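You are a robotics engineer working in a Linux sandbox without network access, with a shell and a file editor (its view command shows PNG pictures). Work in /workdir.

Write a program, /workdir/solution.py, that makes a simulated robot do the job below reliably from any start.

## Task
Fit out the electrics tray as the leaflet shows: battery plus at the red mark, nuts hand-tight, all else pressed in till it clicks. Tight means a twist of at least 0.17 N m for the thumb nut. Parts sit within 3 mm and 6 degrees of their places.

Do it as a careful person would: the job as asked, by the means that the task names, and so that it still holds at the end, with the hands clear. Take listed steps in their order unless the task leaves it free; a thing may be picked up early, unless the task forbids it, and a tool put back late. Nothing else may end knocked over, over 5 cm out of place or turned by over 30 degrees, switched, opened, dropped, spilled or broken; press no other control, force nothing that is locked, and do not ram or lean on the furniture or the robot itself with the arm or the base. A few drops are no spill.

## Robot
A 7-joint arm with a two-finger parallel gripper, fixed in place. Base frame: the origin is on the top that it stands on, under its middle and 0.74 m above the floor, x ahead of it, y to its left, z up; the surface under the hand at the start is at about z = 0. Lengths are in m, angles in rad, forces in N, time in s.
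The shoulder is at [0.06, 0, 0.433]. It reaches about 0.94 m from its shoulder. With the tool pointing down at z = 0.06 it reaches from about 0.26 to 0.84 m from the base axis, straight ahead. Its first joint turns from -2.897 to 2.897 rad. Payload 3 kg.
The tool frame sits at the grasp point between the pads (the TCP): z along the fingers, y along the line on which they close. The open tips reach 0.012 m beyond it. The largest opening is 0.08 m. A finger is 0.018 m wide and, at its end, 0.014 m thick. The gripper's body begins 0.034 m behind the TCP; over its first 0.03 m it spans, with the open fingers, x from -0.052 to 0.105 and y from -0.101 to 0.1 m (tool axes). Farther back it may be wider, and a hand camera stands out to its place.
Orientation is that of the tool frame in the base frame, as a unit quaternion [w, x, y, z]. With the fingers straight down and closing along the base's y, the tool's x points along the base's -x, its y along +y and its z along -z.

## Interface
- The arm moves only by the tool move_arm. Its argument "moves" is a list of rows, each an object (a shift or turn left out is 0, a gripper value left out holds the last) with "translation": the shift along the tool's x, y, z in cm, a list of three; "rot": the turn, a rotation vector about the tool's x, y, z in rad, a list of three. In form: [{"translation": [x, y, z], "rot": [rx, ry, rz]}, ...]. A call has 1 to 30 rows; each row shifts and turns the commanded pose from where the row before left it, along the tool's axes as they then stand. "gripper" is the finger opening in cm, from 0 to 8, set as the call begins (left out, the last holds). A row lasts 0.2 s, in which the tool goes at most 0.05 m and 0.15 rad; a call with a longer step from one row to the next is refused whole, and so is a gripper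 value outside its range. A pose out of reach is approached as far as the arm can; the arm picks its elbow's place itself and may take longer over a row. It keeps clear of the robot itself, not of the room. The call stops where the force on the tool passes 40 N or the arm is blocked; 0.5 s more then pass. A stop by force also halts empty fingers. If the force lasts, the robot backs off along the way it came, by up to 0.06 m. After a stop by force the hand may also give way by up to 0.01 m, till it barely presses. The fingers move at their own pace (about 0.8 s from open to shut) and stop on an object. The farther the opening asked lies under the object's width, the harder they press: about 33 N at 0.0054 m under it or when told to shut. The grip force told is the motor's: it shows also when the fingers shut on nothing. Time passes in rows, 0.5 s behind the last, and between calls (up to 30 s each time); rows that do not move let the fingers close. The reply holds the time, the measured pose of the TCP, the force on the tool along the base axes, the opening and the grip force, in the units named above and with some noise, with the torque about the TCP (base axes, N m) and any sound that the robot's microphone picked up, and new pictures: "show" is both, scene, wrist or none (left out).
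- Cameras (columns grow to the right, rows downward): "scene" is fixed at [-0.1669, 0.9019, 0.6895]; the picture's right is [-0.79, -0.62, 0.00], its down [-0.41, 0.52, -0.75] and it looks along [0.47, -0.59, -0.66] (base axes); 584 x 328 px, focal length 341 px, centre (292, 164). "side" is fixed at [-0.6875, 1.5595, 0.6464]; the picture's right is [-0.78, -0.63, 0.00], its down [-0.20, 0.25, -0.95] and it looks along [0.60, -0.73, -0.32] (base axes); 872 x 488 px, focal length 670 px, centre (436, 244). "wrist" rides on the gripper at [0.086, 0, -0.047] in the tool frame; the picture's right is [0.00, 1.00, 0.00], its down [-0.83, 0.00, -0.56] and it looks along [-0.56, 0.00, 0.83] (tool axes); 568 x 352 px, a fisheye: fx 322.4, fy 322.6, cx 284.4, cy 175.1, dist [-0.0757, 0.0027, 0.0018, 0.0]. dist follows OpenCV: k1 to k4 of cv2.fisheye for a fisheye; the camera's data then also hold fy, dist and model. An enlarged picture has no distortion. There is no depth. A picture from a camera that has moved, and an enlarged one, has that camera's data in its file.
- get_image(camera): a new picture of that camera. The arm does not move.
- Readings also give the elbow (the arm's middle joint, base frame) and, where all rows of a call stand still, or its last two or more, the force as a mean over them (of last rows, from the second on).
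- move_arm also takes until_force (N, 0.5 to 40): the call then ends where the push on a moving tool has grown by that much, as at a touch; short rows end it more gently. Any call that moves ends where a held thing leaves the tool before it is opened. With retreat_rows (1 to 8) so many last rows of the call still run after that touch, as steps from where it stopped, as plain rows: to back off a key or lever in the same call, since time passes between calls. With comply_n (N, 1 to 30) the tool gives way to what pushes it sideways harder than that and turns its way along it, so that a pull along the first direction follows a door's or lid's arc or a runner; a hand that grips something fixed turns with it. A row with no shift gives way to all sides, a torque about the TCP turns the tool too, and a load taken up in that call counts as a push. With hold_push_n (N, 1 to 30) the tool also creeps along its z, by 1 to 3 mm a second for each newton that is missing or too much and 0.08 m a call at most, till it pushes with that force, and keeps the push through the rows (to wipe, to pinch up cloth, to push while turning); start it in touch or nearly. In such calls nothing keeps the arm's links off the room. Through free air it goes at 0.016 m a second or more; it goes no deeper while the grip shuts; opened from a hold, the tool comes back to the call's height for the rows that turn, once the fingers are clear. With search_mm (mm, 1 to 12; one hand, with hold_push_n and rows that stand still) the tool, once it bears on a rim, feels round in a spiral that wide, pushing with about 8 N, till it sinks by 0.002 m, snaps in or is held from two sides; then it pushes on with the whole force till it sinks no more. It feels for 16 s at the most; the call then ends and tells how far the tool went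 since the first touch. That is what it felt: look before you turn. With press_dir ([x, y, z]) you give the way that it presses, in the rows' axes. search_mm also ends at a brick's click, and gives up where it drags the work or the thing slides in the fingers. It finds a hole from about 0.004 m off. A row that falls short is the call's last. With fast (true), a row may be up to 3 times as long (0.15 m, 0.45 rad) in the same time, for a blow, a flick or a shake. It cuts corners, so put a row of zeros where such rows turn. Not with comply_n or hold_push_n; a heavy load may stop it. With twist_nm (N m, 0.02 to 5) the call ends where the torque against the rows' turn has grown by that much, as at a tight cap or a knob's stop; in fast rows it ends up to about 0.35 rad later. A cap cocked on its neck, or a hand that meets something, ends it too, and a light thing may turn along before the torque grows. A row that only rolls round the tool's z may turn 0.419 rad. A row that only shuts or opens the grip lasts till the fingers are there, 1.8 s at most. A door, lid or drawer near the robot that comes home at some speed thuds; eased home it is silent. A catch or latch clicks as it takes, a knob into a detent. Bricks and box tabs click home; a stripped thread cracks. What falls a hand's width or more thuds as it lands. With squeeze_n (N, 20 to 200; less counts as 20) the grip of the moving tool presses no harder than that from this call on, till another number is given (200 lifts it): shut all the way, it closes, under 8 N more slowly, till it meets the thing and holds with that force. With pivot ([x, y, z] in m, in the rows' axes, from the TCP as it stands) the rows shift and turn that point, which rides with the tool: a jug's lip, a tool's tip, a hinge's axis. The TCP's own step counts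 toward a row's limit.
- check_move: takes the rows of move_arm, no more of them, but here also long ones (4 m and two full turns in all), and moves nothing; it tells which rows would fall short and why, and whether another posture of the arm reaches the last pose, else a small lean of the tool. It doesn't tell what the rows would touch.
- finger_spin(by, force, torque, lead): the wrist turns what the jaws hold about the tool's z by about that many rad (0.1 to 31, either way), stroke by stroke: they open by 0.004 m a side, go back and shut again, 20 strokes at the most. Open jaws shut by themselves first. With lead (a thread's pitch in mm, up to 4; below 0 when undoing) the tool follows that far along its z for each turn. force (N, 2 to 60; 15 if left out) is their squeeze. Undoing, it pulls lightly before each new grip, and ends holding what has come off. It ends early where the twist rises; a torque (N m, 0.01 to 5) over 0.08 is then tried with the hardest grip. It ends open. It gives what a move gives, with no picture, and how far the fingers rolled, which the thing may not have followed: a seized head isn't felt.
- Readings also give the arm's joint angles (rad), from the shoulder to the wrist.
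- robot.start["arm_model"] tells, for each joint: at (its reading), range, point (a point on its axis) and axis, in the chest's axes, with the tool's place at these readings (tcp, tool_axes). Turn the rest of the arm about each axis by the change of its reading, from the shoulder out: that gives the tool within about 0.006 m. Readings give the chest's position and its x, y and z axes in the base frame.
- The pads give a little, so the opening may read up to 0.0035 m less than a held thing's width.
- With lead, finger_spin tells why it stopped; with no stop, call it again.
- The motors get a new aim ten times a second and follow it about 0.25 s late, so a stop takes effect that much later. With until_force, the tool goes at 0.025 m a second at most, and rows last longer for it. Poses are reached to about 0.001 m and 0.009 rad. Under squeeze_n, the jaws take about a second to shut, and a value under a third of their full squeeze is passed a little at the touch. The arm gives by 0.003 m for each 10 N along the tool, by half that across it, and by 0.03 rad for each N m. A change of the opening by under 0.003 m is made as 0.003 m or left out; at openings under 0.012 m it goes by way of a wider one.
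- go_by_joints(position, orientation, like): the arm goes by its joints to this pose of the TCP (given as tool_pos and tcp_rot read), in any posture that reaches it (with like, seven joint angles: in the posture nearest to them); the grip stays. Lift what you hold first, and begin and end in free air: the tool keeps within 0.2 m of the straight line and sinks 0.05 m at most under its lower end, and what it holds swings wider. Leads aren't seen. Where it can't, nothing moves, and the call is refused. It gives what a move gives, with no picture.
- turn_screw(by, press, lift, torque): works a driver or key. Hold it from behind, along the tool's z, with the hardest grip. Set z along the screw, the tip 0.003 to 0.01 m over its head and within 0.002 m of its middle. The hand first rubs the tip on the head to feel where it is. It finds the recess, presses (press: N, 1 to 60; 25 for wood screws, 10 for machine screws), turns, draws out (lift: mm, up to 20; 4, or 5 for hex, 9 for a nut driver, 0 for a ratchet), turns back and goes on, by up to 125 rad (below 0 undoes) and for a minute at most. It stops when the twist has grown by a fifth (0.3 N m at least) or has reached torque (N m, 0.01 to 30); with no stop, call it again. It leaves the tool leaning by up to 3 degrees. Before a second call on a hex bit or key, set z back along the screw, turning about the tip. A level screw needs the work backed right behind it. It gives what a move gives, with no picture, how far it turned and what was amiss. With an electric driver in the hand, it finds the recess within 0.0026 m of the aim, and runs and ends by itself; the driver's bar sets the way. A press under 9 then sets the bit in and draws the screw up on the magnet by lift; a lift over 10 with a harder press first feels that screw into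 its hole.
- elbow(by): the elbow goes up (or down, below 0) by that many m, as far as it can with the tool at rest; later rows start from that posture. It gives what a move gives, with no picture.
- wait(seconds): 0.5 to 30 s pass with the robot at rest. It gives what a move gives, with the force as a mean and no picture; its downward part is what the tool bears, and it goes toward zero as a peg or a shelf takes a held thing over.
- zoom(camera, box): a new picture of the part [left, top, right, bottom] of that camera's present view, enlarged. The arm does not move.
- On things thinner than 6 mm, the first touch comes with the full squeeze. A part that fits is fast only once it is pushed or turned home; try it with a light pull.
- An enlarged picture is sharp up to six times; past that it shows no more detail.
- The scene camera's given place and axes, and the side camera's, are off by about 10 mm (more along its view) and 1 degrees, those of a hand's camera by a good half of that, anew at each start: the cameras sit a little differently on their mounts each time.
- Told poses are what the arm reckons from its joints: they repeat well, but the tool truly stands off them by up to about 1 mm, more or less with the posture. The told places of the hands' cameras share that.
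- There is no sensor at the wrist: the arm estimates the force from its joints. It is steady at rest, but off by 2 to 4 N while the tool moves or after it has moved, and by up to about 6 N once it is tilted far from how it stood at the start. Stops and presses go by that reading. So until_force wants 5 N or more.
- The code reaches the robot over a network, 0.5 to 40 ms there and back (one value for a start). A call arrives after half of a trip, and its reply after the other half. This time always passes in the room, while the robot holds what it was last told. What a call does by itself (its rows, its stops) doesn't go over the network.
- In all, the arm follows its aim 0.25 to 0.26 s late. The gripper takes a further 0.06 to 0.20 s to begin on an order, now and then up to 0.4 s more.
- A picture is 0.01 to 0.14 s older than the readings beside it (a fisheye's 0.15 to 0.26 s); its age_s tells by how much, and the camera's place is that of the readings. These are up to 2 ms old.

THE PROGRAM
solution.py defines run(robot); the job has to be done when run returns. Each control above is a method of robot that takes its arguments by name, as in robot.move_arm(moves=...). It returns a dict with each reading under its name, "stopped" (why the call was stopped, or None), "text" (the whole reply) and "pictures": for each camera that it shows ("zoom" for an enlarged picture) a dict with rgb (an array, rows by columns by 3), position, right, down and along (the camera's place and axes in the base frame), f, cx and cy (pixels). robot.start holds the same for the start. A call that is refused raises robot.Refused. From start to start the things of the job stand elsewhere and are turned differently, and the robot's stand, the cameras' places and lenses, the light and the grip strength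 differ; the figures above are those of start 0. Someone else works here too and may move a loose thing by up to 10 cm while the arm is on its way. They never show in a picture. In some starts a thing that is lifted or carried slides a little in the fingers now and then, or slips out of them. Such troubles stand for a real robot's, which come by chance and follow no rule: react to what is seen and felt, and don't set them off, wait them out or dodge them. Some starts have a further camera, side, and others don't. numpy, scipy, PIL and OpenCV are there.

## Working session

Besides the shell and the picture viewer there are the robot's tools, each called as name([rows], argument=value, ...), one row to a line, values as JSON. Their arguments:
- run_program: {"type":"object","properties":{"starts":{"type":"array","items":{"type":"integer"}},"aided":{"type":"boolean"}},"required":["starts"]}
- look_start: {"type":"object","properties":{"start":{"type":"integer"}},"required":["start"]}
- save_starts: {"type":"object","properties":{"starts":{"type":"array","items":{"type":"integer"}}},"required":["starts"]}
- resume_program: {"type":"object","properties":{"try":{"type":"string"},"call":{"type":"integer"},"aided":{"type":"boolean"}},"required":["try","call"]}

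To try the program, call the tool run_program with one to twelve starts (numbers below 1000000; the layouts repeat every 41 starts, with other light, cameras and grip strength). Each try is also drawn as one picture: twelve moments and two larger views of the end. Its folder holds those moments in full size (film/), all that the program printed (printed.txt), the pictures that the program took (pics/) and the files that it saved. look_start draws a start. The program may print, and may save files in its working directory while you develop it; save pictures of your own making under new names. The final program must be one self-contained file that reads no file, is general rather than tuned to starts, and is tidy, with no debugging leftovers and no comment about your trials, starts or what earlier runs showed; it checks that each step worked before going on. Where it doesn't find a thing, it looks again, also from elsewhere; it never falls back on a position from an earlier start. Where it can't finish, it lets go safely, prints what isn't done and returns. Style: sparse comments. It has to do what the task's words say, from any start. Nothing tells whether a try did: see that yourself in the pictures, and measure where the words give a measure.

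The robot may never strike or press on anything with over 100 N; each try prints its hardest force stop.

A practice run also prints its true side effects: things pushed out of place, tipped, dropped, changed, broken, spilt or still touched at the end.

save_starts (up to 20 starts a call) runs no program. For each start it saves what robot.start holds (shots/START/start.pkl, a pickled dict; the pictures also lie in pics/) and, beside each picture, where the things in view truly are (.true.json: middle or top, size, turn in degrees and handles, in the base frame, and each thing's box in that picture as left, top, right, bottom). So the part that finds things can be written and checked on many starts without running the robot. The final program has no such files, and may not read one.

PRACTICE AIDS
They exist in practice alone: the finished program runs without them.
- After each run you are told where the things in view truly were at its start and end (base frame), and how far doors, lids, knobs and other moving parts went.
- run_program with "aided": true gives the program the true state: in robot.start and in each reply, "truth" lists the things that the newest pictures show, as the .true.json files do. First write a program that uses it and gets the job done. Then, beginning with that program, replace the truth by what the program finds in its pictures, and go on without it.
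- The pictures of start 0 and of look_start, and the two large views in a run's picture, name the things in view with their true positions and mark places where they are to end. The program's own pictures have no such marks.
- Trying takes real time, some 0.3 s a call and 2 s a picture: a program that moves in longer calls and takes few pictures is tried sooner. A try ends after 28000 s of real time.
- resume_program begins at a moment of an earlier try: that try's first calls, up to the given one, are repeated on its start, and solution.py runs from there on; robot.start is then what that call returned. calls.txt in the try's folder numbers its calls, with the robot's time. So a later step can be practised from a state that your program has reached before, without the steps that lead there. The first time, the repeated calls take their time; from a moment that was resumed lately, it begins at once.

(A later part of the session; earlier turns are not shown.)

```bash
cd /workdir; cat src/62_planner.py src/70_lookout.py
```

```text
class Seat:
    """A place that takes a part from above. The part is clear of it while its foot is over entry."""

    def __init__(self, kind, x, y, foot, entry):
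        self.kind, self.T, self.entry = kind, pose((x, y, foot)), entry
        self.clicks = kind not in (BATTERY, BAR, NUT)
        self.part, self.clicked, self.tries = None, False, 0

    def poses(self, G):
        """For each grip, the poses in which to let go of the part, and their costs."""
        ends = self.T @ pose(R=rot(2, around(24 if self.kind.round else self.kind.fold)))
        tilt = np.arccos(np.clip(-G[:, 2, 2], -1, 1))
        cost = np.where(tilt < 0.8, 4.5 * tilt + 3 * tilt ** 2, np.inf)
        if self.kind is NUT:
            cost = np.where(tilt < 0.1, cost + norm(G[:, :2, 3]), np.inf)
        return np.broadcast_to(ends, (len(G),) + ends.shape), np.outer(cost, np.ones(len(ends)))

    def miss(self, T):
        """How far a part at T is from sitting here: sideways, upwards and by turn."""
        d = T[:3, 3] - self.T[:3, 3]
        turns = [angle_between(T[:3, 2], UP)]
        if not self.kind.round:
            turns = [norm(spin_of(rot(2, yaw) @ T[:3, :3])) for yaw in around(self.kind.fold)]
        return norm(d[:2]), d[2], min(turns)

    def takes(self, T):
        """Whether a part at T has entered far enough to be pressed home."""
        aside, _, turn = self.miss(T)
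        return aside < 3.5 and T[2, 3] < self.entry - 1 and turn < (0.3 if self.clicks else 0.08)

    def has(self, T):
        aside, above, turn = self.miss(T)
        return aside < 2.5 and above < 2 and turn < 0.12


class Slot(Seat):
    """An empty holder, or a gap between sockets, that keeps a fuse upright while the hand takes a new grip."""

    def poses(self, G):
        yaw, lean, past = grid((0, PI), steps(0.2, 0.1), (0, 3.5)).T
        ends = pose(self.T[:3, 3] + 7 * UP, rot(2, yaw) @ rot(1, lean)) @ pose(-7 * UP)
        P = ends @ G[:, None]
        tips = P[..., 2, 3] + TIP * P[..., 2, 2] - abs(P[..., 2, :2]) @ (9, 24)
        lift = np.maximum(self.entry + 1.2 - past - tips, 0.8)
        tilt = np.arccos(np.clip(-P[..., 2, 2], -1, 1))
        cost = 0.3 * np.maximum(lift - 2.5, 0) + 15 * lean ** 2 + tilt + 3 * (abs(G[:, None, 1, 1]) < 0.9)
        return shifted(ends, lift[..., None] * UP), np.where((lift < 7) & (tilt < 1.1), cost, np.inf)


class Part:
    """T is None while the part is lost or held. A sure part can be reached for without a closer look."""

    def __init__(self, kind):
        self.kind, self.T, self.G, self.seat = kind, None, None, None
        self.sure = False
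        self.last = None
        self.moves = 0
        self.failed = []
        self.mirages = Boxes()

    def remoteness(self, seat):
        if self.T is None:
            return np.inf
        return norm(self.T[:3, 3] - seat.T[:3, 3]) + 150 * len(self.failed) - 900 * (self.moves > 0 or seat.takes(self.T))


class Plan:
    """A pinch (the tool at P, coming from the direction way) and the pose that the part ends in; or a push."""

    def __init__(self, cost=np.inf, **details):
        self.cost, self.goal, self.push = cost, None, None
        self.__dict__.update(details)


def cheaper(*plans):
    return min(plans, key=lambda plan: plan.cost)


def rest_poses(kind, G):
    """For each grip, the ways to set the part on a floor, and how far each is from ready to be fitted."""
    ups = np.r_[EYE, -EYE[:2]] * np.ones((len(G), 1, 1))
    if kind.round:
        across = unit(np.cross(G[:, :3, 1], UP) + 1e-6 * G[:, :3, 0] * (1, 1, 0))
        ups = np.stack([across, -across, ups[:, 2]] + [-ups[:, 2]] * (kind is NUT), 1)
    left = np.where(abs(ups[..., 2]) > 0.5, 0.0, STEP + 1)
    if kind in FUSES.values():
        left = np.where(abs(ups[..., 0]) > 0.5, STEP + 3, np.inf)
    axis = np.cross(ups, UP) + 1e-9 * EYE[0]
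    T = pose(R=spin((unit(axis) * angle_between(ups, UP)[..., None]).reshape(-1, 3)))
    T = shifted(T, -kind.middle(T) * (1, 1, 0) - np.outer(kind.lowest(T), UP))
    return T.reshape(len(G), -1, 4, 4), left


class Planner(Station):
    """Works out the next step for a part. Its goal is the seat, a slot, or a floor (None)."""

    def __init__(self, robot):
        super().__init__(robot)
        self.parts = []
        self.strains, self.slots = {}, {}

    def boxes(self, *without):
        return sum([p.kind.boxes.at(p.T) for p in self.parts if p.T is not None and p not in without], Boxes())

    def obstacles(self):
        return self.fixed + self.loose + self.boxes()

    def around(self, *without):
        return FITTINGS + ROOM + self.stand + self.boxes(*without)

    def strain(self, P, way=UP):
        key = (*np.round(P[:3, 3] / 20), *np.round(P[:3, 1:3].ravel() * 14), *np.round(way * 3))
        if key not in self.strains:
            self.strains[key] = self.posture(P, [shifted(P, way * HOVER)], self.fixed)[1]
        return self.strains[key]

    def good_slots(self, part, seat):
        """The best free slots for a fuse, each with the cost of going on from there to the seat."""
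        if (part, seat) not in self.slots:
            found = []
            for slot in (Slot(part.kind, *place) for place in SLOTS):
                if self.boxes().distance(slot.T[:3, 3] + 10 * UP).min(initial=99) > 6:
                    tilted = pose(slot.T[:3, 3] + 25 * UP, tool(around(2)[:, None], np.array([-0.6, 0.6]))).reshape(-1, 4, 4)
                    entering = min(passage(tilted, 19, UP, self.around(part)) + [self.strain(P) for P in tilted])
                    onward = self.pinch(part, slot.T, seat, limit=12, goals=[seat]).cost if entering < 8 else np.inf
                    found.append((entering + onward + 0.7 * (slot.T[2, 3] == PLATE_TOP), slot, onward))
            found.sort(key=lambda item: item[0])
            self.slots[part, seat] = [(slot, onward) for cost, slot, onward in found[:3] if cost < np.inf]
        return self.slots[part, seat]

    def goals(self, part, seat):
        """The goals that lead towards the seat, and what is left to do after each."""
        slots = self.good_slots(part, seat) if seat and part.kind in FUSES.values() else []
        least = min([onward for _, onward in slots], default=0)
        return {**({seat: 0} if seat else {}), **{slot: STEP + onward - least for slot, onward in slots}, None: 0}

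    def goal_costs(self, part, goal, G, without=()):
        """The part's end poses for each grip; their first costs; and the slower costs of room and of the arm's strain."""
        if goal:
            obstacles, length = self.around(part, *without), goal.entry + 12 - goal.T[2, 3]
            return (*goal.poses(G), lambda P, width: passage(P, width, UP, obstacles, length=length), self.strain)
        ends, left = rest_poses(part.kind, G)
        tilt = np.arccos(np.clip(-(ends[..., 2, :3] * G[:, None, :3, 2]).sum(-1), -1, 1))
        prior = np.where(tilt < 1.06, STEP + left + np.minimum(left, STEP) * 0.5 * part.moves + 0.4 * tilt ** 2, np.inf)
        return ends, prior, lambda P, width: passage(shifted(P, UP * 0.4), width, UP, Boxes(), FLOOR, 0), lambda P: 0.3

    def choose(self, part, grips, goal, left, limit, without):
        """The best pairing of a grip with one of the part's poses at the goal."""
        ends, prior, room, strain = self.goal_costs(part, goal, grips.G, without)
        count = prior.shape[1]

        def tools(index):
            i, j = np.divmod(index, count)
            return ends[i, j] @ grips.G[i], grips.width[i]

        extras = [lambda index: grips.access(index // count), lambda index: room(*tools(index)),
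                  lambda index: self.strain(grips.P[index // count], grips.ways[index // count]) + strain(tools(index)[0])]
        best, cost = cheapest((prior + left + grips.cost[:, None]).ravel(), extras, limit)
        if best is None:
            return Plan()
        i, j = divmod(best, count)
        return Plan(cost, part=part, P=grips.P[i], G=grips.G[i], width=grips.width[i], way=grips.ways[i],
                    flush=grips.flush[i], end=ends[i, j], goal=goal)

    def pinch(self, part, T, seat, without=(), limit=25.0, skew=True, goals=None):
        """The best way to take the part from T towards the seat, or out of the way if there is no seat."""
        goals = dict.fromkeys(goals, 0) if goals else self.goals(part, seat)
        rebate = STEP + 1 if part.kind in FUSES.values() and T[2, 2] < 0.6 else 0
        best, limit = Plan(), limit + rebate
        for skewed in (False, True)[:1 + skew]:
            if best.cost < STEP + 5 + rebate:
                break
            grips = Grips(part, T, self.around(part, *without), skewed)
            for goal, left in goals.items():
                if len(grips.G) and (not skewed or not goal or goal.kind is COVER):
                    most = min(limit, best.cost, 12 + rebate if goal else np.inf)
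                    best = cheaper(best, self.choose(part, grips, goal, left, most, without))
        best.cost -= rebate
        return best

    def ending(self, part, width, seat):
        """Where to take the part that is held."""
        best = Plan()
        for goal, left in self.goals(part, seat).items():
            ends, prior, room, strain = self.goal_costs(part, goal, part.G[None])
            P = ends[0] @ part.G
            prior = prior[0] + left + (0.1 * norm(P[:, :3, 0] - self.arm.T[:3, 0]) if goal else STEP)
            i, cost = cheapest(prior, [lambda i: room(P[i], width), lambda i: strain(P[i])], best.cost)
            if i is not None:
                best = Plan(cost, end=ends[0, i], goal=goal)
        return best

    def free_spots(self, part, end, start, seat):
        """Places on a floor with room for the part, apart from each other, and their costs."""
        spots = floor_of((-440, 460, -260, 200), 20).reshape(-1, 3)
        size = norm(carry(end, part.kind.corners)[:, :2]).max()
        edge = rot(2, around(8))[:, :, 0] * (size + 10)
        flat = (ground_level(spots[:, None] + edge) == spots[:, 2:]).all(1)
        room = self.around(part).distance(spots + UP * 8).min(1) - size
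        reach = norm(spots[:, :2] - self.arm.base[:2, 3])
        way = norm(spots - start) + (norm(spots - seat.T[:3, 3]) if seat else 0)
        cost = 20 / np.clip(room, 1, 70) + ((reach - 510) / 150) ** 2 + way / 500 + 0.5 * (spots[:, 2] == PLATE_TOP)
        cost[~flat | (room < 12)] = np.inf
        if not seat:
            cost += 3 * (spots[:, 2] == PLATE_TOP) + 3 * (norm(spots - start) < 110)
        found = []
        while len(found) < 14 and cost.min() < np.inf:
            found.append((spots[cost.argmin()], cost.min()))
            cost[norm(spots - found[-1][0]) < 55] = np.inf
        return found

    def free_spot(self, part, end, width, start, seat):
        """Where to set down the part, which end gives on a floor, so that the next step is easy."""
        spots = self.free_spots(part, end, start, seat)
        T = np.reshape([pose(spot, rot(2, around(16))) @ end for spot, _ in spots], (-1, 4, 4))
        cost = np.repeat([c for _, c in spots], 16) + passage(shifted(T @ part.G, UP * 0.4), width, UP, self.around(part), spare=3)
        cost += [self.strain(P) if c < np.inf else 0 for P, c in zip(T @ part.G, cost)]
        if not np.isfinite(cost).any():
            raise Trouble('there is no free spot for the ' + part.kind.name)
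        best, least = T[cost.argmin()], np.inf
        for looked in range(16 if seat else 0):
            i = cost.argmin()
            if cost[i] + max(1.5, 0.7 * looked) >= least or cost[i] == np.inf:
                break
            total = cost[i] + self.pinch(part, T[i], seat, limit=min(least - cost[i], 25), skew=False).cost
            best, least = (T[i], total) if total < least else (best, least)
            cost[i] = np.inf
            cost += 0.5 * (abs(T - T[i])[:, :3, :3].max((1, 2)) < 0.5) + 0.2 * (norm(T[:, :3, 3] - T[i, :3, 3]) < 40)
        return best

    def shove(self, part, seat, without=(), limit=25.0):
        """The best push with shut fingers that brings the part to where it can be pinched."""
        kind, T = part.kind, part.T
        obstacles, corners = self.around(part, *without), carry(T, kind.corners)
        low, middle = corners[:, 2].min(), kind.middle(T)
        level = T[:3, abs(T[2, :3]).argmin()]
        best = Plan(limit)
        for heading in np.arctan2(level[1], level[0]) + around(4 if kind.radius > 40 else 8):
            d = rot(2, heading)[:, 0]
            far = np.arange(0, 100, 2.0)
            gaps = clearance(kind.boxes, shifted(T, np.outer(far, d) + UP), obstacles + GROUND).min(1)
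            free = (gaps > min(gaps[0], 0.9) - 0.5) & (ground_level(middle + np.outer(far + 12, d)) >= low - 2)
            longest = far[np.cumprod(free).sum() - 1]
            yaw, tilt, height = grid(around(4), steps(0.7, 0.175), np.unique(np.minimum((1, 6, 11), np.ptp(corners[:, 2]) - 3.5))).T
            R = tool(heading + yaw, tilt)
            P = pose(middle * (1, 1, 0) + np.outer(low + height + abs(R[:, 2]) @ (9, 14, TIP), UP), R)
            P = shifted(P, -R[:, :, 2] * (1, 1, 0) * TIP - d * (middle @ d - (corners @ d).min() + 40))
            for _ in range(5):
                P = shifted(P, np.outer(clearance(fingers(0, 0), P, kind.boxes.at(T), 40).min(1) - 2.5, d))
            ways = np.where(tilt[:, None], -R[:, :, 2], UP)
            cost = STEP + 2 + 2 * abs(tilt) + 0.05 * height + passage(P, 0, ways, obstacles, spare=0)
            done = 0
            for length in sorted({min(v, longest) for v in (12, 22, 34, 48, 66, 90)} - {0, 2, 4}):
                for part_way in np.arange(length + 2.5, done, -8):
                    cost = np.maximum(cost, STEP + 2 + passage(shifted(P, d * part_way), 0, UP, obstacles, length=0, spare=0))
                done = length
                i, total = cheapest(cost, [lambda i: self.strain(P[i], ways[i])], best.cost - 1)
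                if i is None:
                    break
                total += length / 40
                total += self.pinch(part, shifted(T, d * length), seat, without, best.cost - total).cost
                if total < best.cost:
                    best = Plan(total, part=part, P=P[i], way=ways[i], push=d * (length + 2.5))
        return best if best.cost < limit else Plan()

    def next_step(self, part, seat, depth=0):
        """What to do next to get the part to the seat or out of the way: this may be to move another part."""
        best = self.pinch(part, part.T, seat)
        if best.cost < 10 + 2 * part.moves:
            return best
        if depth == 0:
            best = cheaper(best, self.shove(part, seat, limit=min(best.cost, 25)))
        sites = [part.kind.middle(part.T)] + ([seat.T[:3, 3]] if seat else [])
        near = [(p.kind.boxes.at(p.T).distance(np.array(sites)).min(), p) for p in self.parts
                if p is not part and p.T is not None and not p.seat]
        near = [p for gap, p in sorted(near, key=lambda item: item[0]) if gap < 130][:5]
        for without in [[p] for p in near] + [near[:n] for n in range(2, len(near) + 1)]:
            limit = min(best.cost, 40) - (STEP + 2) * len(without)
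            if depth > 1 or limit < 2 or (len(without) > 1 and best.cost < 20):
                break
            freed = self.pinch(part, part.T, seat, without, limit)
            if depth == 0 and min(best.cost, freed.cost) > 20 and (len(without) == len(near) or without[0] in near[:2]):
                freed = self.shove(part, seat, without, limit)
            if freed.cost < np.inf:
                plan = self.next_step(without[0], None, depth + 1)
                plan.cost += freed.cost + (STEP + 2) * (len(without) - 1) - 2
                best = cheaper(best, plan)
        return best


SLOTS = ([(x + 10, y, PLATE_TOP, top) for x, y, _, _, top in FUSE_SOCKETS[:-1]]
         + [(x, y, BOARD_TOP, top) for x, y, _, _, top in HOLDERS[:6]])


def leaflet():
    """The seats, step by step."""
    def plugs(kinds, sockets):
        return [Seat(kind, x, y, PLATE_TOP, top) for kind, (x, y, *_, top) in zip(kinds, sockets)]

    return [plugs([FUSES[amps] for amps in (5, 10, 15, 10, 20, 30)], FUSE_SOCKETS)[::-1],
            [Seat(COVER, -58, -48, PLATE_TOP, 44)],
            plugs((RELAY, RELAY, FLASHER), SOCKETS[6:8] + [ROUND_SOCKET]),
            plugs((REGULATOR, IGNITION), SOCKETS[8:]),
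            [Seat(BATTERY, -45, 58, PLATE_TOP, 49)],
            [Seat(BAR, -45, 67, 110, STUD_TOP)],
            [Seat(NUT, x, y, 120, STUD_TOP) for x, y in STUDS],
            [Seat(RED_CAP, -85, 49, 111, 119), Seat(BLACK_CAP, -5, 49, 111, 119)]]


# ---------------------------------------------------------------- keeping track of the parts

STOCK = ([BATTERY, COVER, IGNITION, FLASHER, REGULATOR, RELAY, RELAY, BAR, NUT, NUT, RED_CAP, BLACK_CAP]
         + [FUSES[amps] for amps in (30, 15, 10, 10, 20, 5)])
ANYWHERE = Boxes.span((-500, 500), (-200, 230), (0, 115))
LEAFLET = Boxes(ROOM.T[0], ROOM.h[0] - (0, 22, 0))


def difference(kind, A, B):
    """How far apart two poses of a part put its corners."""
    return norm(carry(A, kind.corners)[:, None] - carry(B, kind.corners)).min(1).max()


class Lookout(Planner):
    def __init__(self, robot):
        super().__init__(robot)
        self.parts = [Part(kind) for kind in STOCK]
        self.inspected = None
        self.surveys = 0

    def look(self, points, grain=0.3):
        """A view of the points; the arm's frame is set right by it."""
        self.arm.base = self.nominal
        view = self.shoot(points, grain)
        self.arm.base = self.relate(view, self.boxes() + self.load.at(self.arm.T)) @ self.nominal
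        return view

    def look_from(self, bearing, centre, distance, points, grain=0.3):
        try:
            self.travel(*self.viewpoint(centre, distance, bearing))
        except Trouble:
            return []
        return [self.look(points, grain)]

    def bearings(self):
        present = np.arctan2(self.arm.T[1, 0], self.arm.T[0, 0])
        roomy = 1 if self.arm.q[6] > -0.8 else -1
        return present + roomy * np.array([0, 2.1, 4.2, 1.0])

    def note(self, part, T, sure):
        part.T, part.last, part.sure = T, part.kind.middle(T), sure

    def seek(self, part, views, region):
        """Searches the views for a part; a pose is offered only once till a close look has confirmed it."""
        find = search(part.kind, views, region, self.boxes() + part.mirages, LEAFLET + self.stand)
        if find and find.share > 0.42:
            self.note(part, find.T, find.share > 0.72 and find.resting)
            part.mirages += part.kind.boxes.at(find.T)

    def take_stock(self, views):
        for view in views:
            self.relate(view, self.boxes())
        for part in self.parts:
            if part.T is None:
                self.seek(part, views, TABLE)

    def survey_anew(self):
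        self.loose, self.arm.base = ANYWHERE, self.nominal
        self.surveys += 1
        try:
            self.take_stock(self.survey(0.7 * (-1) ** self.surveys))
        finally:
            self.loose = Boxes()

    def hunt(self, part):
        """Looks for a lost part round its last place, then everywhere."""
        if part.last is not None:
            x, y, _ = centre = part.last * (1, 1, 0) + 20 * UP
            part.last, views = None, []
            self.loose = Boxes.block(260, 260, (0, 30 + 2 * part.kind.radius), x, y)
            for bearing in self.bearings():
                if len(views) < 2:
                    views += self.look_from(bearing, centre, 300, centre + CORNERS * (140, 140, 0), 0.45)
            self.loose = Boxes()
            self.seek(part, views, (x - 135, x + 135, y - 135, min(y + 135, 260)))
        if part.T is None:
            self.survey_anew()
        if part.T is None:
            part.mirages = Boxes()
            raise Trouble('the %s was not found' % part.kind.name)

    def patches(self, part, views):
        kind = part.kind
        return patches_round(kind, views, kind.middle(part.T), kind.radius + 6, FITTINGS + self.boxes(part))

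    def locate(self, part, views):
        """The part near the place where it is thought to be."""
        kind, known, patches = part.kind, self.boxes(part), self.patches(part, views)
        if not patches:
            return None
        x, y, _ = centre = kind.middle(part.T)
        far = 14 + kind.radius
        best = settle(kind, patches, part.T)
        for enough, attempt in ((0.85, lambda: search_near(kind, views, centre, 14, known)),
                                (0.72, lambda: search_by_colour(kind, views, (x - far, x + far, y - far, y + far), known, LEAFLET))):
            if best.share < enough:
                best = max(best, attempt() or best, key=lambda find: find.score)
        return best

    def inspect(self, part):
        """Looks closely at a part from several sides; one that is not there counts as lost."""
        kind, centre, views, find = part.kind, part.kind.middle(part.T), [], None
        points = centre + CORNERS * (kind.radius + 22) * (1, 1, 0.5)
        for bearing in self.bearings():
            views += self.look_from(bearing, centre, 130 + 1.7 * kind.radius, points, 0.3 + kind.radius / 600)
            if len(views) > 1:
                find = self.locate(part, views)
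                if len(views) > 2 or not find or not 0.4 < find.share < 0.7:
                    break
        if not find or find.share < 0.5:
            part.T, part.sure = None, False
            return
        self.note(part, find.T, True)
        self.inspected, part.mirages = part, Boxes()
        for other in self.parts:
            if other is not part and other.T is not None and not other.seat:
                patches = other.kind.boxes.at(other.T).distance(centre).min() < kind.radius + 25 and self.patches(other, views)
                find = patches and settle(other.kind, patches, other.T)
                if find and find.share > 0.65:
                    self.note(other, find.T, other.sure)

    def sighted(self, part, views=None):
        """Tells whether the part lies as thought, by a look from where the hand is; small shifts are taken over."""
        kind = part.kind
        points = kind.middle(part.T) + CORNERS * (kind.radius + 20) * (1, 1, 0.4)
        patches = self.patches(part, views or [self.look(points, 0.3 + kind.radius / 400)])
        find = patches and refine(kind, patches, part.T, True, rise=0.05)
        if find and not find.hidden and find.share > 0.55 and difference(kind, find.T, part.T) < 4 + kind.radius / 20:
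            self.note(part, find.T, True)
        else:
            part.sure = part is self.inspected and (not find or find.hidden or find.share > 0.38)
        return part.sure

    def in_hand(self, view, part, loose=False):
        """The grip on a held part as the view shows it, and the share of the part that bears it out."""
        kind, hand, held = part.kind, self.arm.T, inv(part.G)
        pads = fingers(self.arm.width - 1.2, self.arm.width).at(hand)
        patch = Patch(view, kind.middle(hand @ held), kind.radius + 16, kind.colour, 0.25, pads, kind.accent)
        to_camera = inv(view.T) @ hand
        sight = unit((kind.middle(held) - inv(to_camera)[:3, 3]) * (1, 0, 1))
        axes = np.array([sight, EYE[1], np.cross(sight, EYE[1])])
        spread = np.array([0.3, 0.8, 1.5, 0.02, 0.06, 0.02]) * (1 + 3 * loose)

        def attempt(slide, turn, reaches):
            def place(x):
                return moved(shifted(held, slide), np.r_[x[:3] @ axes, x[3:] + EYE[1] * turn], kind.centre)

            found = place(align(kind.shape, [patch], lambda x: [to_camera @ place(x)], spread, reaches))
            good, due = support(kind.shape, [patch], hand @ found)
            return good / max(due, 1.5 * kind.radius) - 0.012 * difference(kind, found, held), found

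        share, found = attempt(np.zeros(3), 0, (2, 1.5, 1, 0.7))
        if share < 0.7 or difference(kind, found, held) > 2:
            spread[0] = 1.5
            slides = [np.zeros(3)] + [d * far for d in (-hand[2, :3] * (1, 0, 1), EYE[0], -EYE[0]) for far in (3, 6)]
            other = max((attempt(slide, turn, (2.5, 1.5, 1, 0.7)) for slide in slides for turn in steps(0.4, 0.2)),
                        key=lambda item: item[0])
            if other[0] > share + 0.05:
                share, found = other
        return (inv(found) if share > 0.4 else part.G), share
```

```bash
cd /workdir; cat src/80_fitter.py src/90_run.py
```

```text
# ---------------------------------------------------------------- handling the parts

TIGHT = 0.27
NUT_HOME = 114.0
DITHER = np.array([(0, 0, 0), (0, 0, 0), (1.3, 0, 0), (-1.3, 0, 0), (0, 1.3, 0), (0, -1.3, 0)])


def flush(kind, G):
    """The grip once the closing fingers have turned the part onto its faces."""
    held = inv(G)
    R = held[:3, :3]
    faces = np.r_[R.T, -R.T]
    if kind.round:
        across = unit(EYE[1] - R[:, 2] * R[1, 2])
        faces = np.array([R[:, 2], -R[:, 2], across])
    face = faces[faces[:, 1].argmax()]
    held = moved(held, np.r_[0, 0, 0, unit(np.cross(face, EYE[1])) * angle_between(face, EYE[1])], kind.centre)
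    reach = carry(held, kind.corners)[:, 1]
    return inv(shifted(held, -EYE[1] * (reach.max() + reach.min()) / 2))


def breadth(part):
    return np.ptp(carry(inv(part.G), part.kind.corners)[:, 1])


def upright(T, foot):
    return pose(foot, rot(2, np.arctan2(T[1, 0], T[0, 0])))


class Handler(Lookout):
    """Picks parts up, sets them down and pushes them."""

    def __init__(self, robot):
        super().__init__(robot)
        self.held = None

    def opening(self, P, width, way, obstacles):
        """How far to open the fingers round a part: as wide as the room beside it bears."""
        least = passage(P[None], width, way, obstacles)[0]
        for spare in (6, 4.5, 3.2, 2.2, 1.5):
            if passage(P[None], width, way, obstacles, spare=spare)[0] <= max(least + 0.1, tightness(spare)):
                break
        return min(width + 2 * spare, 80)

    def hover(self, P, way=UP, height=HOVER, extra=0.0):
        """Goes to where the tool can come straight down on P from, or up to extra higher."""
        A = shifted(P, way * height)
        for more in (extra, extra / 2, 0) if extra else [0]:
            L = shifted(A, UP * more)
            q = self.posture(P, [A, L], self.fixed)[0]
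            if q is not None and (not more or min(self.gaps(q[None])) > 8):
                if norm(L[:3, 3] - self.arm.T[:3, 3]) > 25 or abs(q - self.arm.q).max() > 0.3:
                    self.travel(L, q)
                elif not self.arm.line(L, 10):
                    raise Trouble('the arm was stopped on its way')
                return
        raise Trouble('a place is out of reach')

    def descend(self, P, way=UP, gap=4.0, past=0.0):
        """Comes down on P, the last part slowly; returns how far it is left short."""
        self.inspected = None
        aim = self.arm.approach(P, way, gap)
        if aim is not None:
            self.arm.feel(shifted(aim, -way * past), 5.5, 1.3)
        return (self.arm.T[:3, 3] - P[:3, 3]) @ way

    def withdraw(self, way=UP, far=HOVER):
        self.arm.line(shifted(self.arm.T, way * far), 8)

    def retarget(self, plan):
        """The pinch on the part as it is seen from over it, or None if it has to be planned anew."""
        part, kind = plan.part, plan.part.kind
        before = part.T
        if not self.sighted(part):
            return None
        if kind.round:
            turn = spin(np.cross(before[:3, 2], part.T[:3, 2]))
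            part.T = kind.placed(turn @ before[:3, :3], kind.middle(part.T))
        P = part.T @ plan.G
        planned, now = passage(np.array([plan.P, P]), plan.width, plan.way, self.around(part))
        if now > planned + 2.5:
            part.failed += [plan.P] * int(difference(kind, part.T, before) < 0.5)
            return None
        return P

    def pick(self, plan):
        part, kind, arm = plan.part, plan.part.kind, self.arm
        arm.grip(self.opening(plan.P, plan.width, plan.way, self.around(part)))
        self.hover(plan.P, plan.way, extra=0.7 * kind.radius)
        P = self.retarget(plan)
        if P is None:
            return False
        part.failed.append(P)
        part.sure = False
        arm.line(shifted(P, plan.way * HOVER), 10)
        depth = carry(part.T, kind.corners)[:, 2].max() - fingers(arm.width, arm.width).at(P).corners()[:, 2].min()
        short = self.descend(P, plan.way, np.clip(depth + 1, 4, 14))
        if short > 2.5:
            self.withdraw(plan.way, HOVER - min(short, 20))
            raise Trouble('the fingers met something beside the ' + kind.name)
        if arm.stopped:
            arm.nudge(UP * 0.4)
        opening, part.G = arm.width, flush(kind, inv(part.T) @ arm.T)
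        arm.grip(0)
        if not -4.2 < arm.width - breadth(part) < 2 + 4 * (not plan.flush) or arm.width < 0.9:
            arm.grip(opening)
            self.withdraw(plan.way)
            raise Trouble('the fingers missed the ' + kind.name)
        self.held, self.load, part.T, part.mirages = part, kind.boxes.at(inv(part.G)), None, Boxes()
        arm.feel(shifted(arm.goal, plan.way * 12), 9 + 5 * (kind is BATTERY), 2.5)
        self.withdraw(plan.way, HOVER - 8)
        self.check_hold()
        part.failed = []
        return True

    def check_hold(self):
        part = self.held
        if self.arm.width < max(breadth(part) - 6, 0.9) or 'left the tool' in self.arm.text:
            part.last = part.kind.middle(self.arm.T @ inv(part.G))
            self.held, self.load = None, Boxes()
            raise Trouble('the %s slipped from the fingers' % part.kind.name)

    def look_at_load(self, points=(), loose=False):
        part, kind = self.held, self.held.kind
        self.check_hold()
        corners = carry(self.arm.T @ inv(part.G), kind.centre + (kind.corners - kind.centre) * 1.3)
        view = self.look(np.r_[corners, np.reshape(points, (-1, 3))], 0.28 + kind.radius / 600)
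        part.G = self.in_hand(view, part, loose)[0]
        self.load = kind.boxes.at(inv(part.G))
        return view

    def release(self, T, sure=True):
        part, arm = self.held, self.arm
        arm.grip(self.opening(arm.T, breadth(part), UP, self.around(part)))
        self.held, self.load = None, Boxes()
        self.note(part, T, sure)
        self.withdraw(far=HOVER + 0.5 * part.kind.radius)

    def set_down(self, end, seat):
        part, arm = self.held, self.arm
        T = self.free_spot(part, end, breadth(part), arm.T[:3, 3], seat)
        self.hover(T @ part.G, height=20)
        self.look_at_load(T[:3, 3] + CORNERS * (20, 20, 0))
        P = T @ part.G
        level = clearance(fingers(arm.width, arm.width + 12) + HAND, P, GROUND).min() > -0.8
        if not level:
            P = pose(P[:3, 3], arm.T[:3, :3])
            P = shifted(P, UP * (part.kind.lowest(T) - part.kind.lowest(P @ inv(part.G))))
        arm.line(shifted(P, UP * 20), 10)
        arm.feel(shifted(P, UP * 4), 7, 4)
        arm.feel(shifted(P, -UP * 2.5), 5.5, 1.3)
        self.check_hold()
        short = arm.T[2, 3] - P[2, 3]
        arm.line(shifted(arm.T, UP * 0.3))
        part.moves += 1
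        self.release(pose((arm.T @ inv(part.G))[:3, 3] * (1, 1, 0) + UP * T[2, 3], T[:3, :3]), level and short < 2.5)

    def push(self, plan):
        part, arm = plan.part, self.arm
        arm.grip(0)
        self.hover(plan.P, plan.way)
        part.failed.append(plan.P)
        part.sure = False
        if self.descend(plan.P, plan.way, 10) > 2.5:
            self.withdraw(plan.way, 20)
            raise Trouble('the fingers met something beside the ' + part.kind.name)
        if arm.stopped:
            arm.nudge(UP * 0.6)
        start, along = arm.T[:3, 3], unit(plan.push)
        arm.feel(shifted(arm.goal, plan.push), 10, 3)
        self.note(part, shifted(part.T, along * max(norm(arm.T[:3, 3] - start) - 2.5, 0)), False)
        arm.nudge(-along * 3)
        self.withdraw(plan.way if passage(arm.T[None], 0, UP, self.around(part), spare=0)[0] > 3 else UP)


class Fitter(Handler):
    """Fills the seats."""

    def __init__(self, robot):
        super().__init__(robot)
        self.steps = leaflet()

    def align_seat(self, seat, view):
        """A cap's seat goes with the battery."""
        battery = self.parts[0]
        patch = Patch(view, seat.T[:3, 3], 90, 'grey', 0.3, self.boxes(battery) + self.load.at(self.arm.T), 'red')
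        T = fit(BATTERY.shape, [patch], battery.T, [0.8, 0.8, 0.3, 1e-5, 1e-5, 0.01], (2, 1.5, 1, 0.7))
        seat.T[:2, 3] = carry(T, [(-40 if seat.kind is RED_CAP else 40, -9, 0)])[0, :2]

    def line_up(self, end, goal):
        """Looks at the held part over its goal; returns the tool's end pose, or None if the grip does not allow it."""
        part = self.held
        room, height = self.goal_costs(part, goal, part.G[None])[2], goal.entry + 12 - end[2, 3]
        planned = room((end @ part.G)[None], breadth(part))[0]
        self.hover(end @ part.G, height=height)
        mouth = goal.T[:3, 3] * (1, 1, 0) + UP * goal.entry
        view = self.look_at_load(mouth + CORNERS * (part.kind.radius + 20) * (1, 1, 0))
        if part.kind in (RED_CAP, BLACK_CAP):
            self.align_seat(goal, view)
            end[:2, 3] = goal.T[:2, 3]
        for lift in (0, 0.7, 1.4) if isinstance(goal, Slot) else [0]:
            P = shifted(end @ part.G, UP * lift)
            if room(P[None], breadth(part))[0] < min(planned + 2.5, 16):
                self.arm.line(shifted(P, UP * (height - lift)), 10)
                return P
        return None

    def park(self, end, slot):
        """Stands the held fuse in a slot; tells whether that worked."""
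        part, P = self.held, self.line_up(end, slot)
        if P is None:
            return False
        self.descend(P, gap=max(slot.entry + 0.5 - end[2, 3], 1))
        self.check_hold()
        if (self.arm.T @ inv(part.G))[2, 3] > slot.entry - 1.5:
            self.withdraw(far=10)
            return False
        part.moves += 1
        self.release(upright(end, slot.T[:3, 3]), False)
        return True

    def drive(self, P, seat):
        """Pushes the held part into its seat; returns how far it is left short."""
        arm, depth = self.arm, seat.entry - seat.T[2, 3]
        aim = arm.approach(P, UP, depth + 1)
        if aim is not None:
            if not seat.clicks:
                arm.feel(shifted(aim, -UP * 3), 7 + 4 * (seat.kind is BATTERY), 2)
            elif arm.feel(shifted(aim, UP * min(6, depth)), 9, 2) < 3:
                arm.line(shifted(aim, -UP * 8), 1.2, until_force=16)
                if not arm.clicked and arm.T[2, 3] < P[2, 3] + 6 and seat.kind not in FUSES.values():
                    arm.line(shifted(aim, -UP * 12), 1.2, until_force=31)
        return arm.T[2, 3] - P[2, 3]

    def insert(self, end, seat):
        """Puts the held part into its seat; tells whether that worked."""
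        part, arm = self.held, self.arm
        arm.sounds.clear()
        for attempt, offset in enumerate(DITHER):
            P = self.line_up(end, seat)
            if P is None:
                return False
            short = self.drive(shifted(P, offset), seat)
            if short > 2 and not arm.clicked and attempt % 2 and part.kind not in FUSES.values():
                arm.line(arm.T, hold_push_n=10, search_mm=3, press_dir=(-arm.T[2, :3]).tolist())
                short = arm.T[2, 3] - P[2, 3]
            self.check_hold()
            if arm.clicked or short < (1 if seat.clicks else 2):
                arm.line(shifted(arm.T, UP * 0.3))
                seat.clicked, seat.tries = arm.clicked, 0
                self.release(upright(end, (arm.T @ inv(part.G))[:3, 3] * (1, 1, 0) + UP * seat.T[2, 3]))
                self.sighted(part)
                return True
            self.withdraw(far=seat.entry + 12 - seat.T[2, 3] - short)
        return False

    def deliver(self, seat, plan=None):
        """Takes the held part towards the seat, or else sets it down."""
        part = self.held
        for attempt in range(4):
            plan = plan or self.ending(part, breadth(part), seat if attempt < 3 else None)
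            if plan.cost == np.inf:
                end = level_with(part.kind, self.arm.T @ inv(part.G))[0]
                return self.set_down(shifted(end, -part.kind.middle(end) * (1, 1, 0) - UP * part.kind.lowest(end)), None)
            if not plan.goal:
                return self.set_down(plan.end, seat)
            if (self.insert if plan.goal is seat else self.park)(plan.end.copy(), plan.goal):
                return
            plan = None

    def upright_over(self, point, width, part):
        """The easiest pose of the tool, fingers down, at a point."""
        P = pose(point, tool(around(24)))
        costs = 0.15 * norm(P[:, :3, 0] - self.arm.T[:3, 0]) + passage(P, width, UP, self.around(part), spare=0)
        best, _ = cheapest(costs, [lambda i: self.strain(P[i])])
        if best is None:
            raise Trouble('there is no room over the ' + part.kind.name)
        return P[best]

    def press(self, part, seat):
        """Presses a part home with shut fingers; tells whether it went all the way."""
        arm, kind = self.arm, part.kind
        top = seat.T[:3, 3] + UP * (kind.top + TIP)
        raised = max(carry(part.T, kind.corners)[:, 2].max() + TIP - top[2], 0)
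        P = self.upright_over(top, 0, part)
        arm.grip(0)
        self.hover(P, height=raised + 15)
        arm.sounds.clear()
        aim = arm.approach(P, UP, raised + 2)
        for force in (20, 32) if seat.clicks else [12]:
            if aim is not None and not arm.clicked:
                arm.line(shifted(aim, -UP * 13), 1.2, until_force=force)
        short = arm.T[2, 3] - top[2]
        seat.clicked |= arm.clicked
        self.withdraw(far=HOVER + 0.5 * kind.radius)
        self.inspected = None
        part.T = upright(part.T, seat.T[:3, 3] + UP * short * (short > 1.5 and not arm.clicked))
        self.sighted(part)
        return abs(short) < 1.5

    def screw(self, seat):
        """Turns a nut some way down its stud, with the fingers above the battery's posts; tells whether it is tight."""
        part, arm = seat.part, self.arm
        P = self.upright_over(seat.T[:3, 3] * (1, 1, 0) + UP * (max(part.T[2, 3] + 6.5, 124) + TIP), 33, part)
        arm.grip(34)
        self.hover(P, height=18)
        self.look(seat.T[:3, 3] + CORNERS * (45, 45, 0))
        if self.descend(P, gap=9) > 2:
            self.withdraw(far=15)
            raise Trouble('the fingers met something beside a nut')
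        rolled, tight = arm.twirl(15, TIGHT)
        part.T = upright(part.T, np.r_[seat.T[:2, 3], max(part.T[2, 3] - rolled / 2 / PI, NUT_HOME)])
        self.withdraw()
        return tight and part.T[2, 3] < NUT_HOME + 1

    def tighten(self, seats):
        """Turns the nuts by turns, so that the bar stays level, till each stays tight."""
        firm = 0
        for seat in seats * 8:
            try:
                firm = firm + 1 if self.screw(seat) else 0
            except Trouble as trouble:
                print('Setback:', trouble)
            if firm == 3:
                return
        raise Trouble('the nuts did not come tight')

    def finish(self, part, seat):
        """Sees to a part that has entered its seat."""
        seat.tries += 1
        home = seat.has(part.T) and (seat.clicked or not seat.clicks)
        if not home and part.kind is not NUT:
            home = self.press(part, seat) or seat.clicked
        if home and part.sure and seat.has(part.T):
            part.seat, seat.part = seat, part

    def advance(self, seat):
        """Takes one step towards filling the seat."""
        self.slots = {}
        if self.held:
            return self.deliver(seat if self.held.kind is seat.kind else None)
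        for part in self.parts:
            if part.T is None and part.last is not None:
                return self.hunt(part)
        part = min((p for p in self.parts if p.kind is seat.kind and not p.seat), key=lambda p: p.remoteness(seat))
        if part.T is None:
            return self.hunt(part)
        if not part.sure:
            return self.inspect(part)
        if seat.takes(part.T) and seat.tries < 3:
            return self.finish(part, seat)
        seat.clicked = False
        plan = self.next_step(part, seat)
        if plan.cost == np.inf:
            part.sure = False
            raise Trouble('there is no way to take hold of the ' + part.kind.name)
        if not plan.part.sure or (plan.push is not None and plan.part is not self.inspected):
            self.inspect(plan.part)
        elif plan.push is not None:
            self.push(plan)
        elif self.pick(plan):
            if not plan.flush:
                self.look_at_load(loose=True)
            self.deliver(seat if plan.part is part else None, plan if plan.flush else None)

    def fill(self, seat):
        setbacks = 0
        for _ in range(30):
            if seat.part or setbacks > 5:
                break
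            try:
                self.advance(seat)
            except (Trouble, self.robot.Refused) as trouble:
                print('Setback:', trouble)
                setbacks += 1
                self.recover()

    def recover(self):
        if self.held:
            try:
                self.check_hold()
            except Trouble:
                pass
        if min(self.gaps(self.arm.q[None])) < 6:
            self.withdraw(far=20)

    def review(self, seats):
        """Looks over filled seats; one whose part is not in it counts as empty again."""
        centre, views = np.mean([seat.T[:3, 3] for seat in seats], 0), []
        corners = np.concatenate([seat.kind.boxes.at(seat.T).corners() for seat in seats])
        for bearing in (-PI / 2, 0, PI):
            if len(views) < 2:
                views += self.look_from(bearing, centre, 130 + np.ptp(corners[:, 0]) * 0.7, corners, 0.4)
        self.inspected = None
        for seat in seats:
            part, T = seat.part, seat.part.T
            if not self.sighted(part, views):
                self.inspect(part)
            if part.T is None or not seat.has(part.T):
                part.seat, seat.part, seat.clicked, seat.tries = None, None, False, 0
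            else:
                part.T = T

    def prepare(self):
        self.find_tray()
        self.loose = ANYWHERE
        self.take_stock(self.calibrate())
        self.loose = Boxes()
        if any(part.T is None for part in self.parts):
            self.survey_anew()

    def complete(self, seats, shown=()):
        for _ in range(3):
            for seat in [*shown, *seats]:
                self.fill(seat)
            if shown and all(seat.part for seat in shown):
                self.review(shown)
            if all(seat.part for seat in [*shown, *seats]):
                return
        raise Trouble('a step could not be finished')

    def work(self):
        self.prepare()
        for seats in self.steps:
            self.complete(seats, seats * (seats is self.steps[0]))
            if seats[0].kind is NUT:
                self.tighten(seats)
        self.complete([], sum(self.steps[1:], []))


def run(robot):
    fitter = Fitter(robot)
    try:
        fitter.work()
    except (Trouble, robot.Refused) as trouble:
        print('Stopped:', trouble)
    missing = [seat.kind.name for seats in fitter.steps for seat in seats if not seat.part]
    print('Not fitted: ' + ', '.join(missing) if missing else 'The tray is fitted out.')
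    fitter.withdraw(far=80)
```

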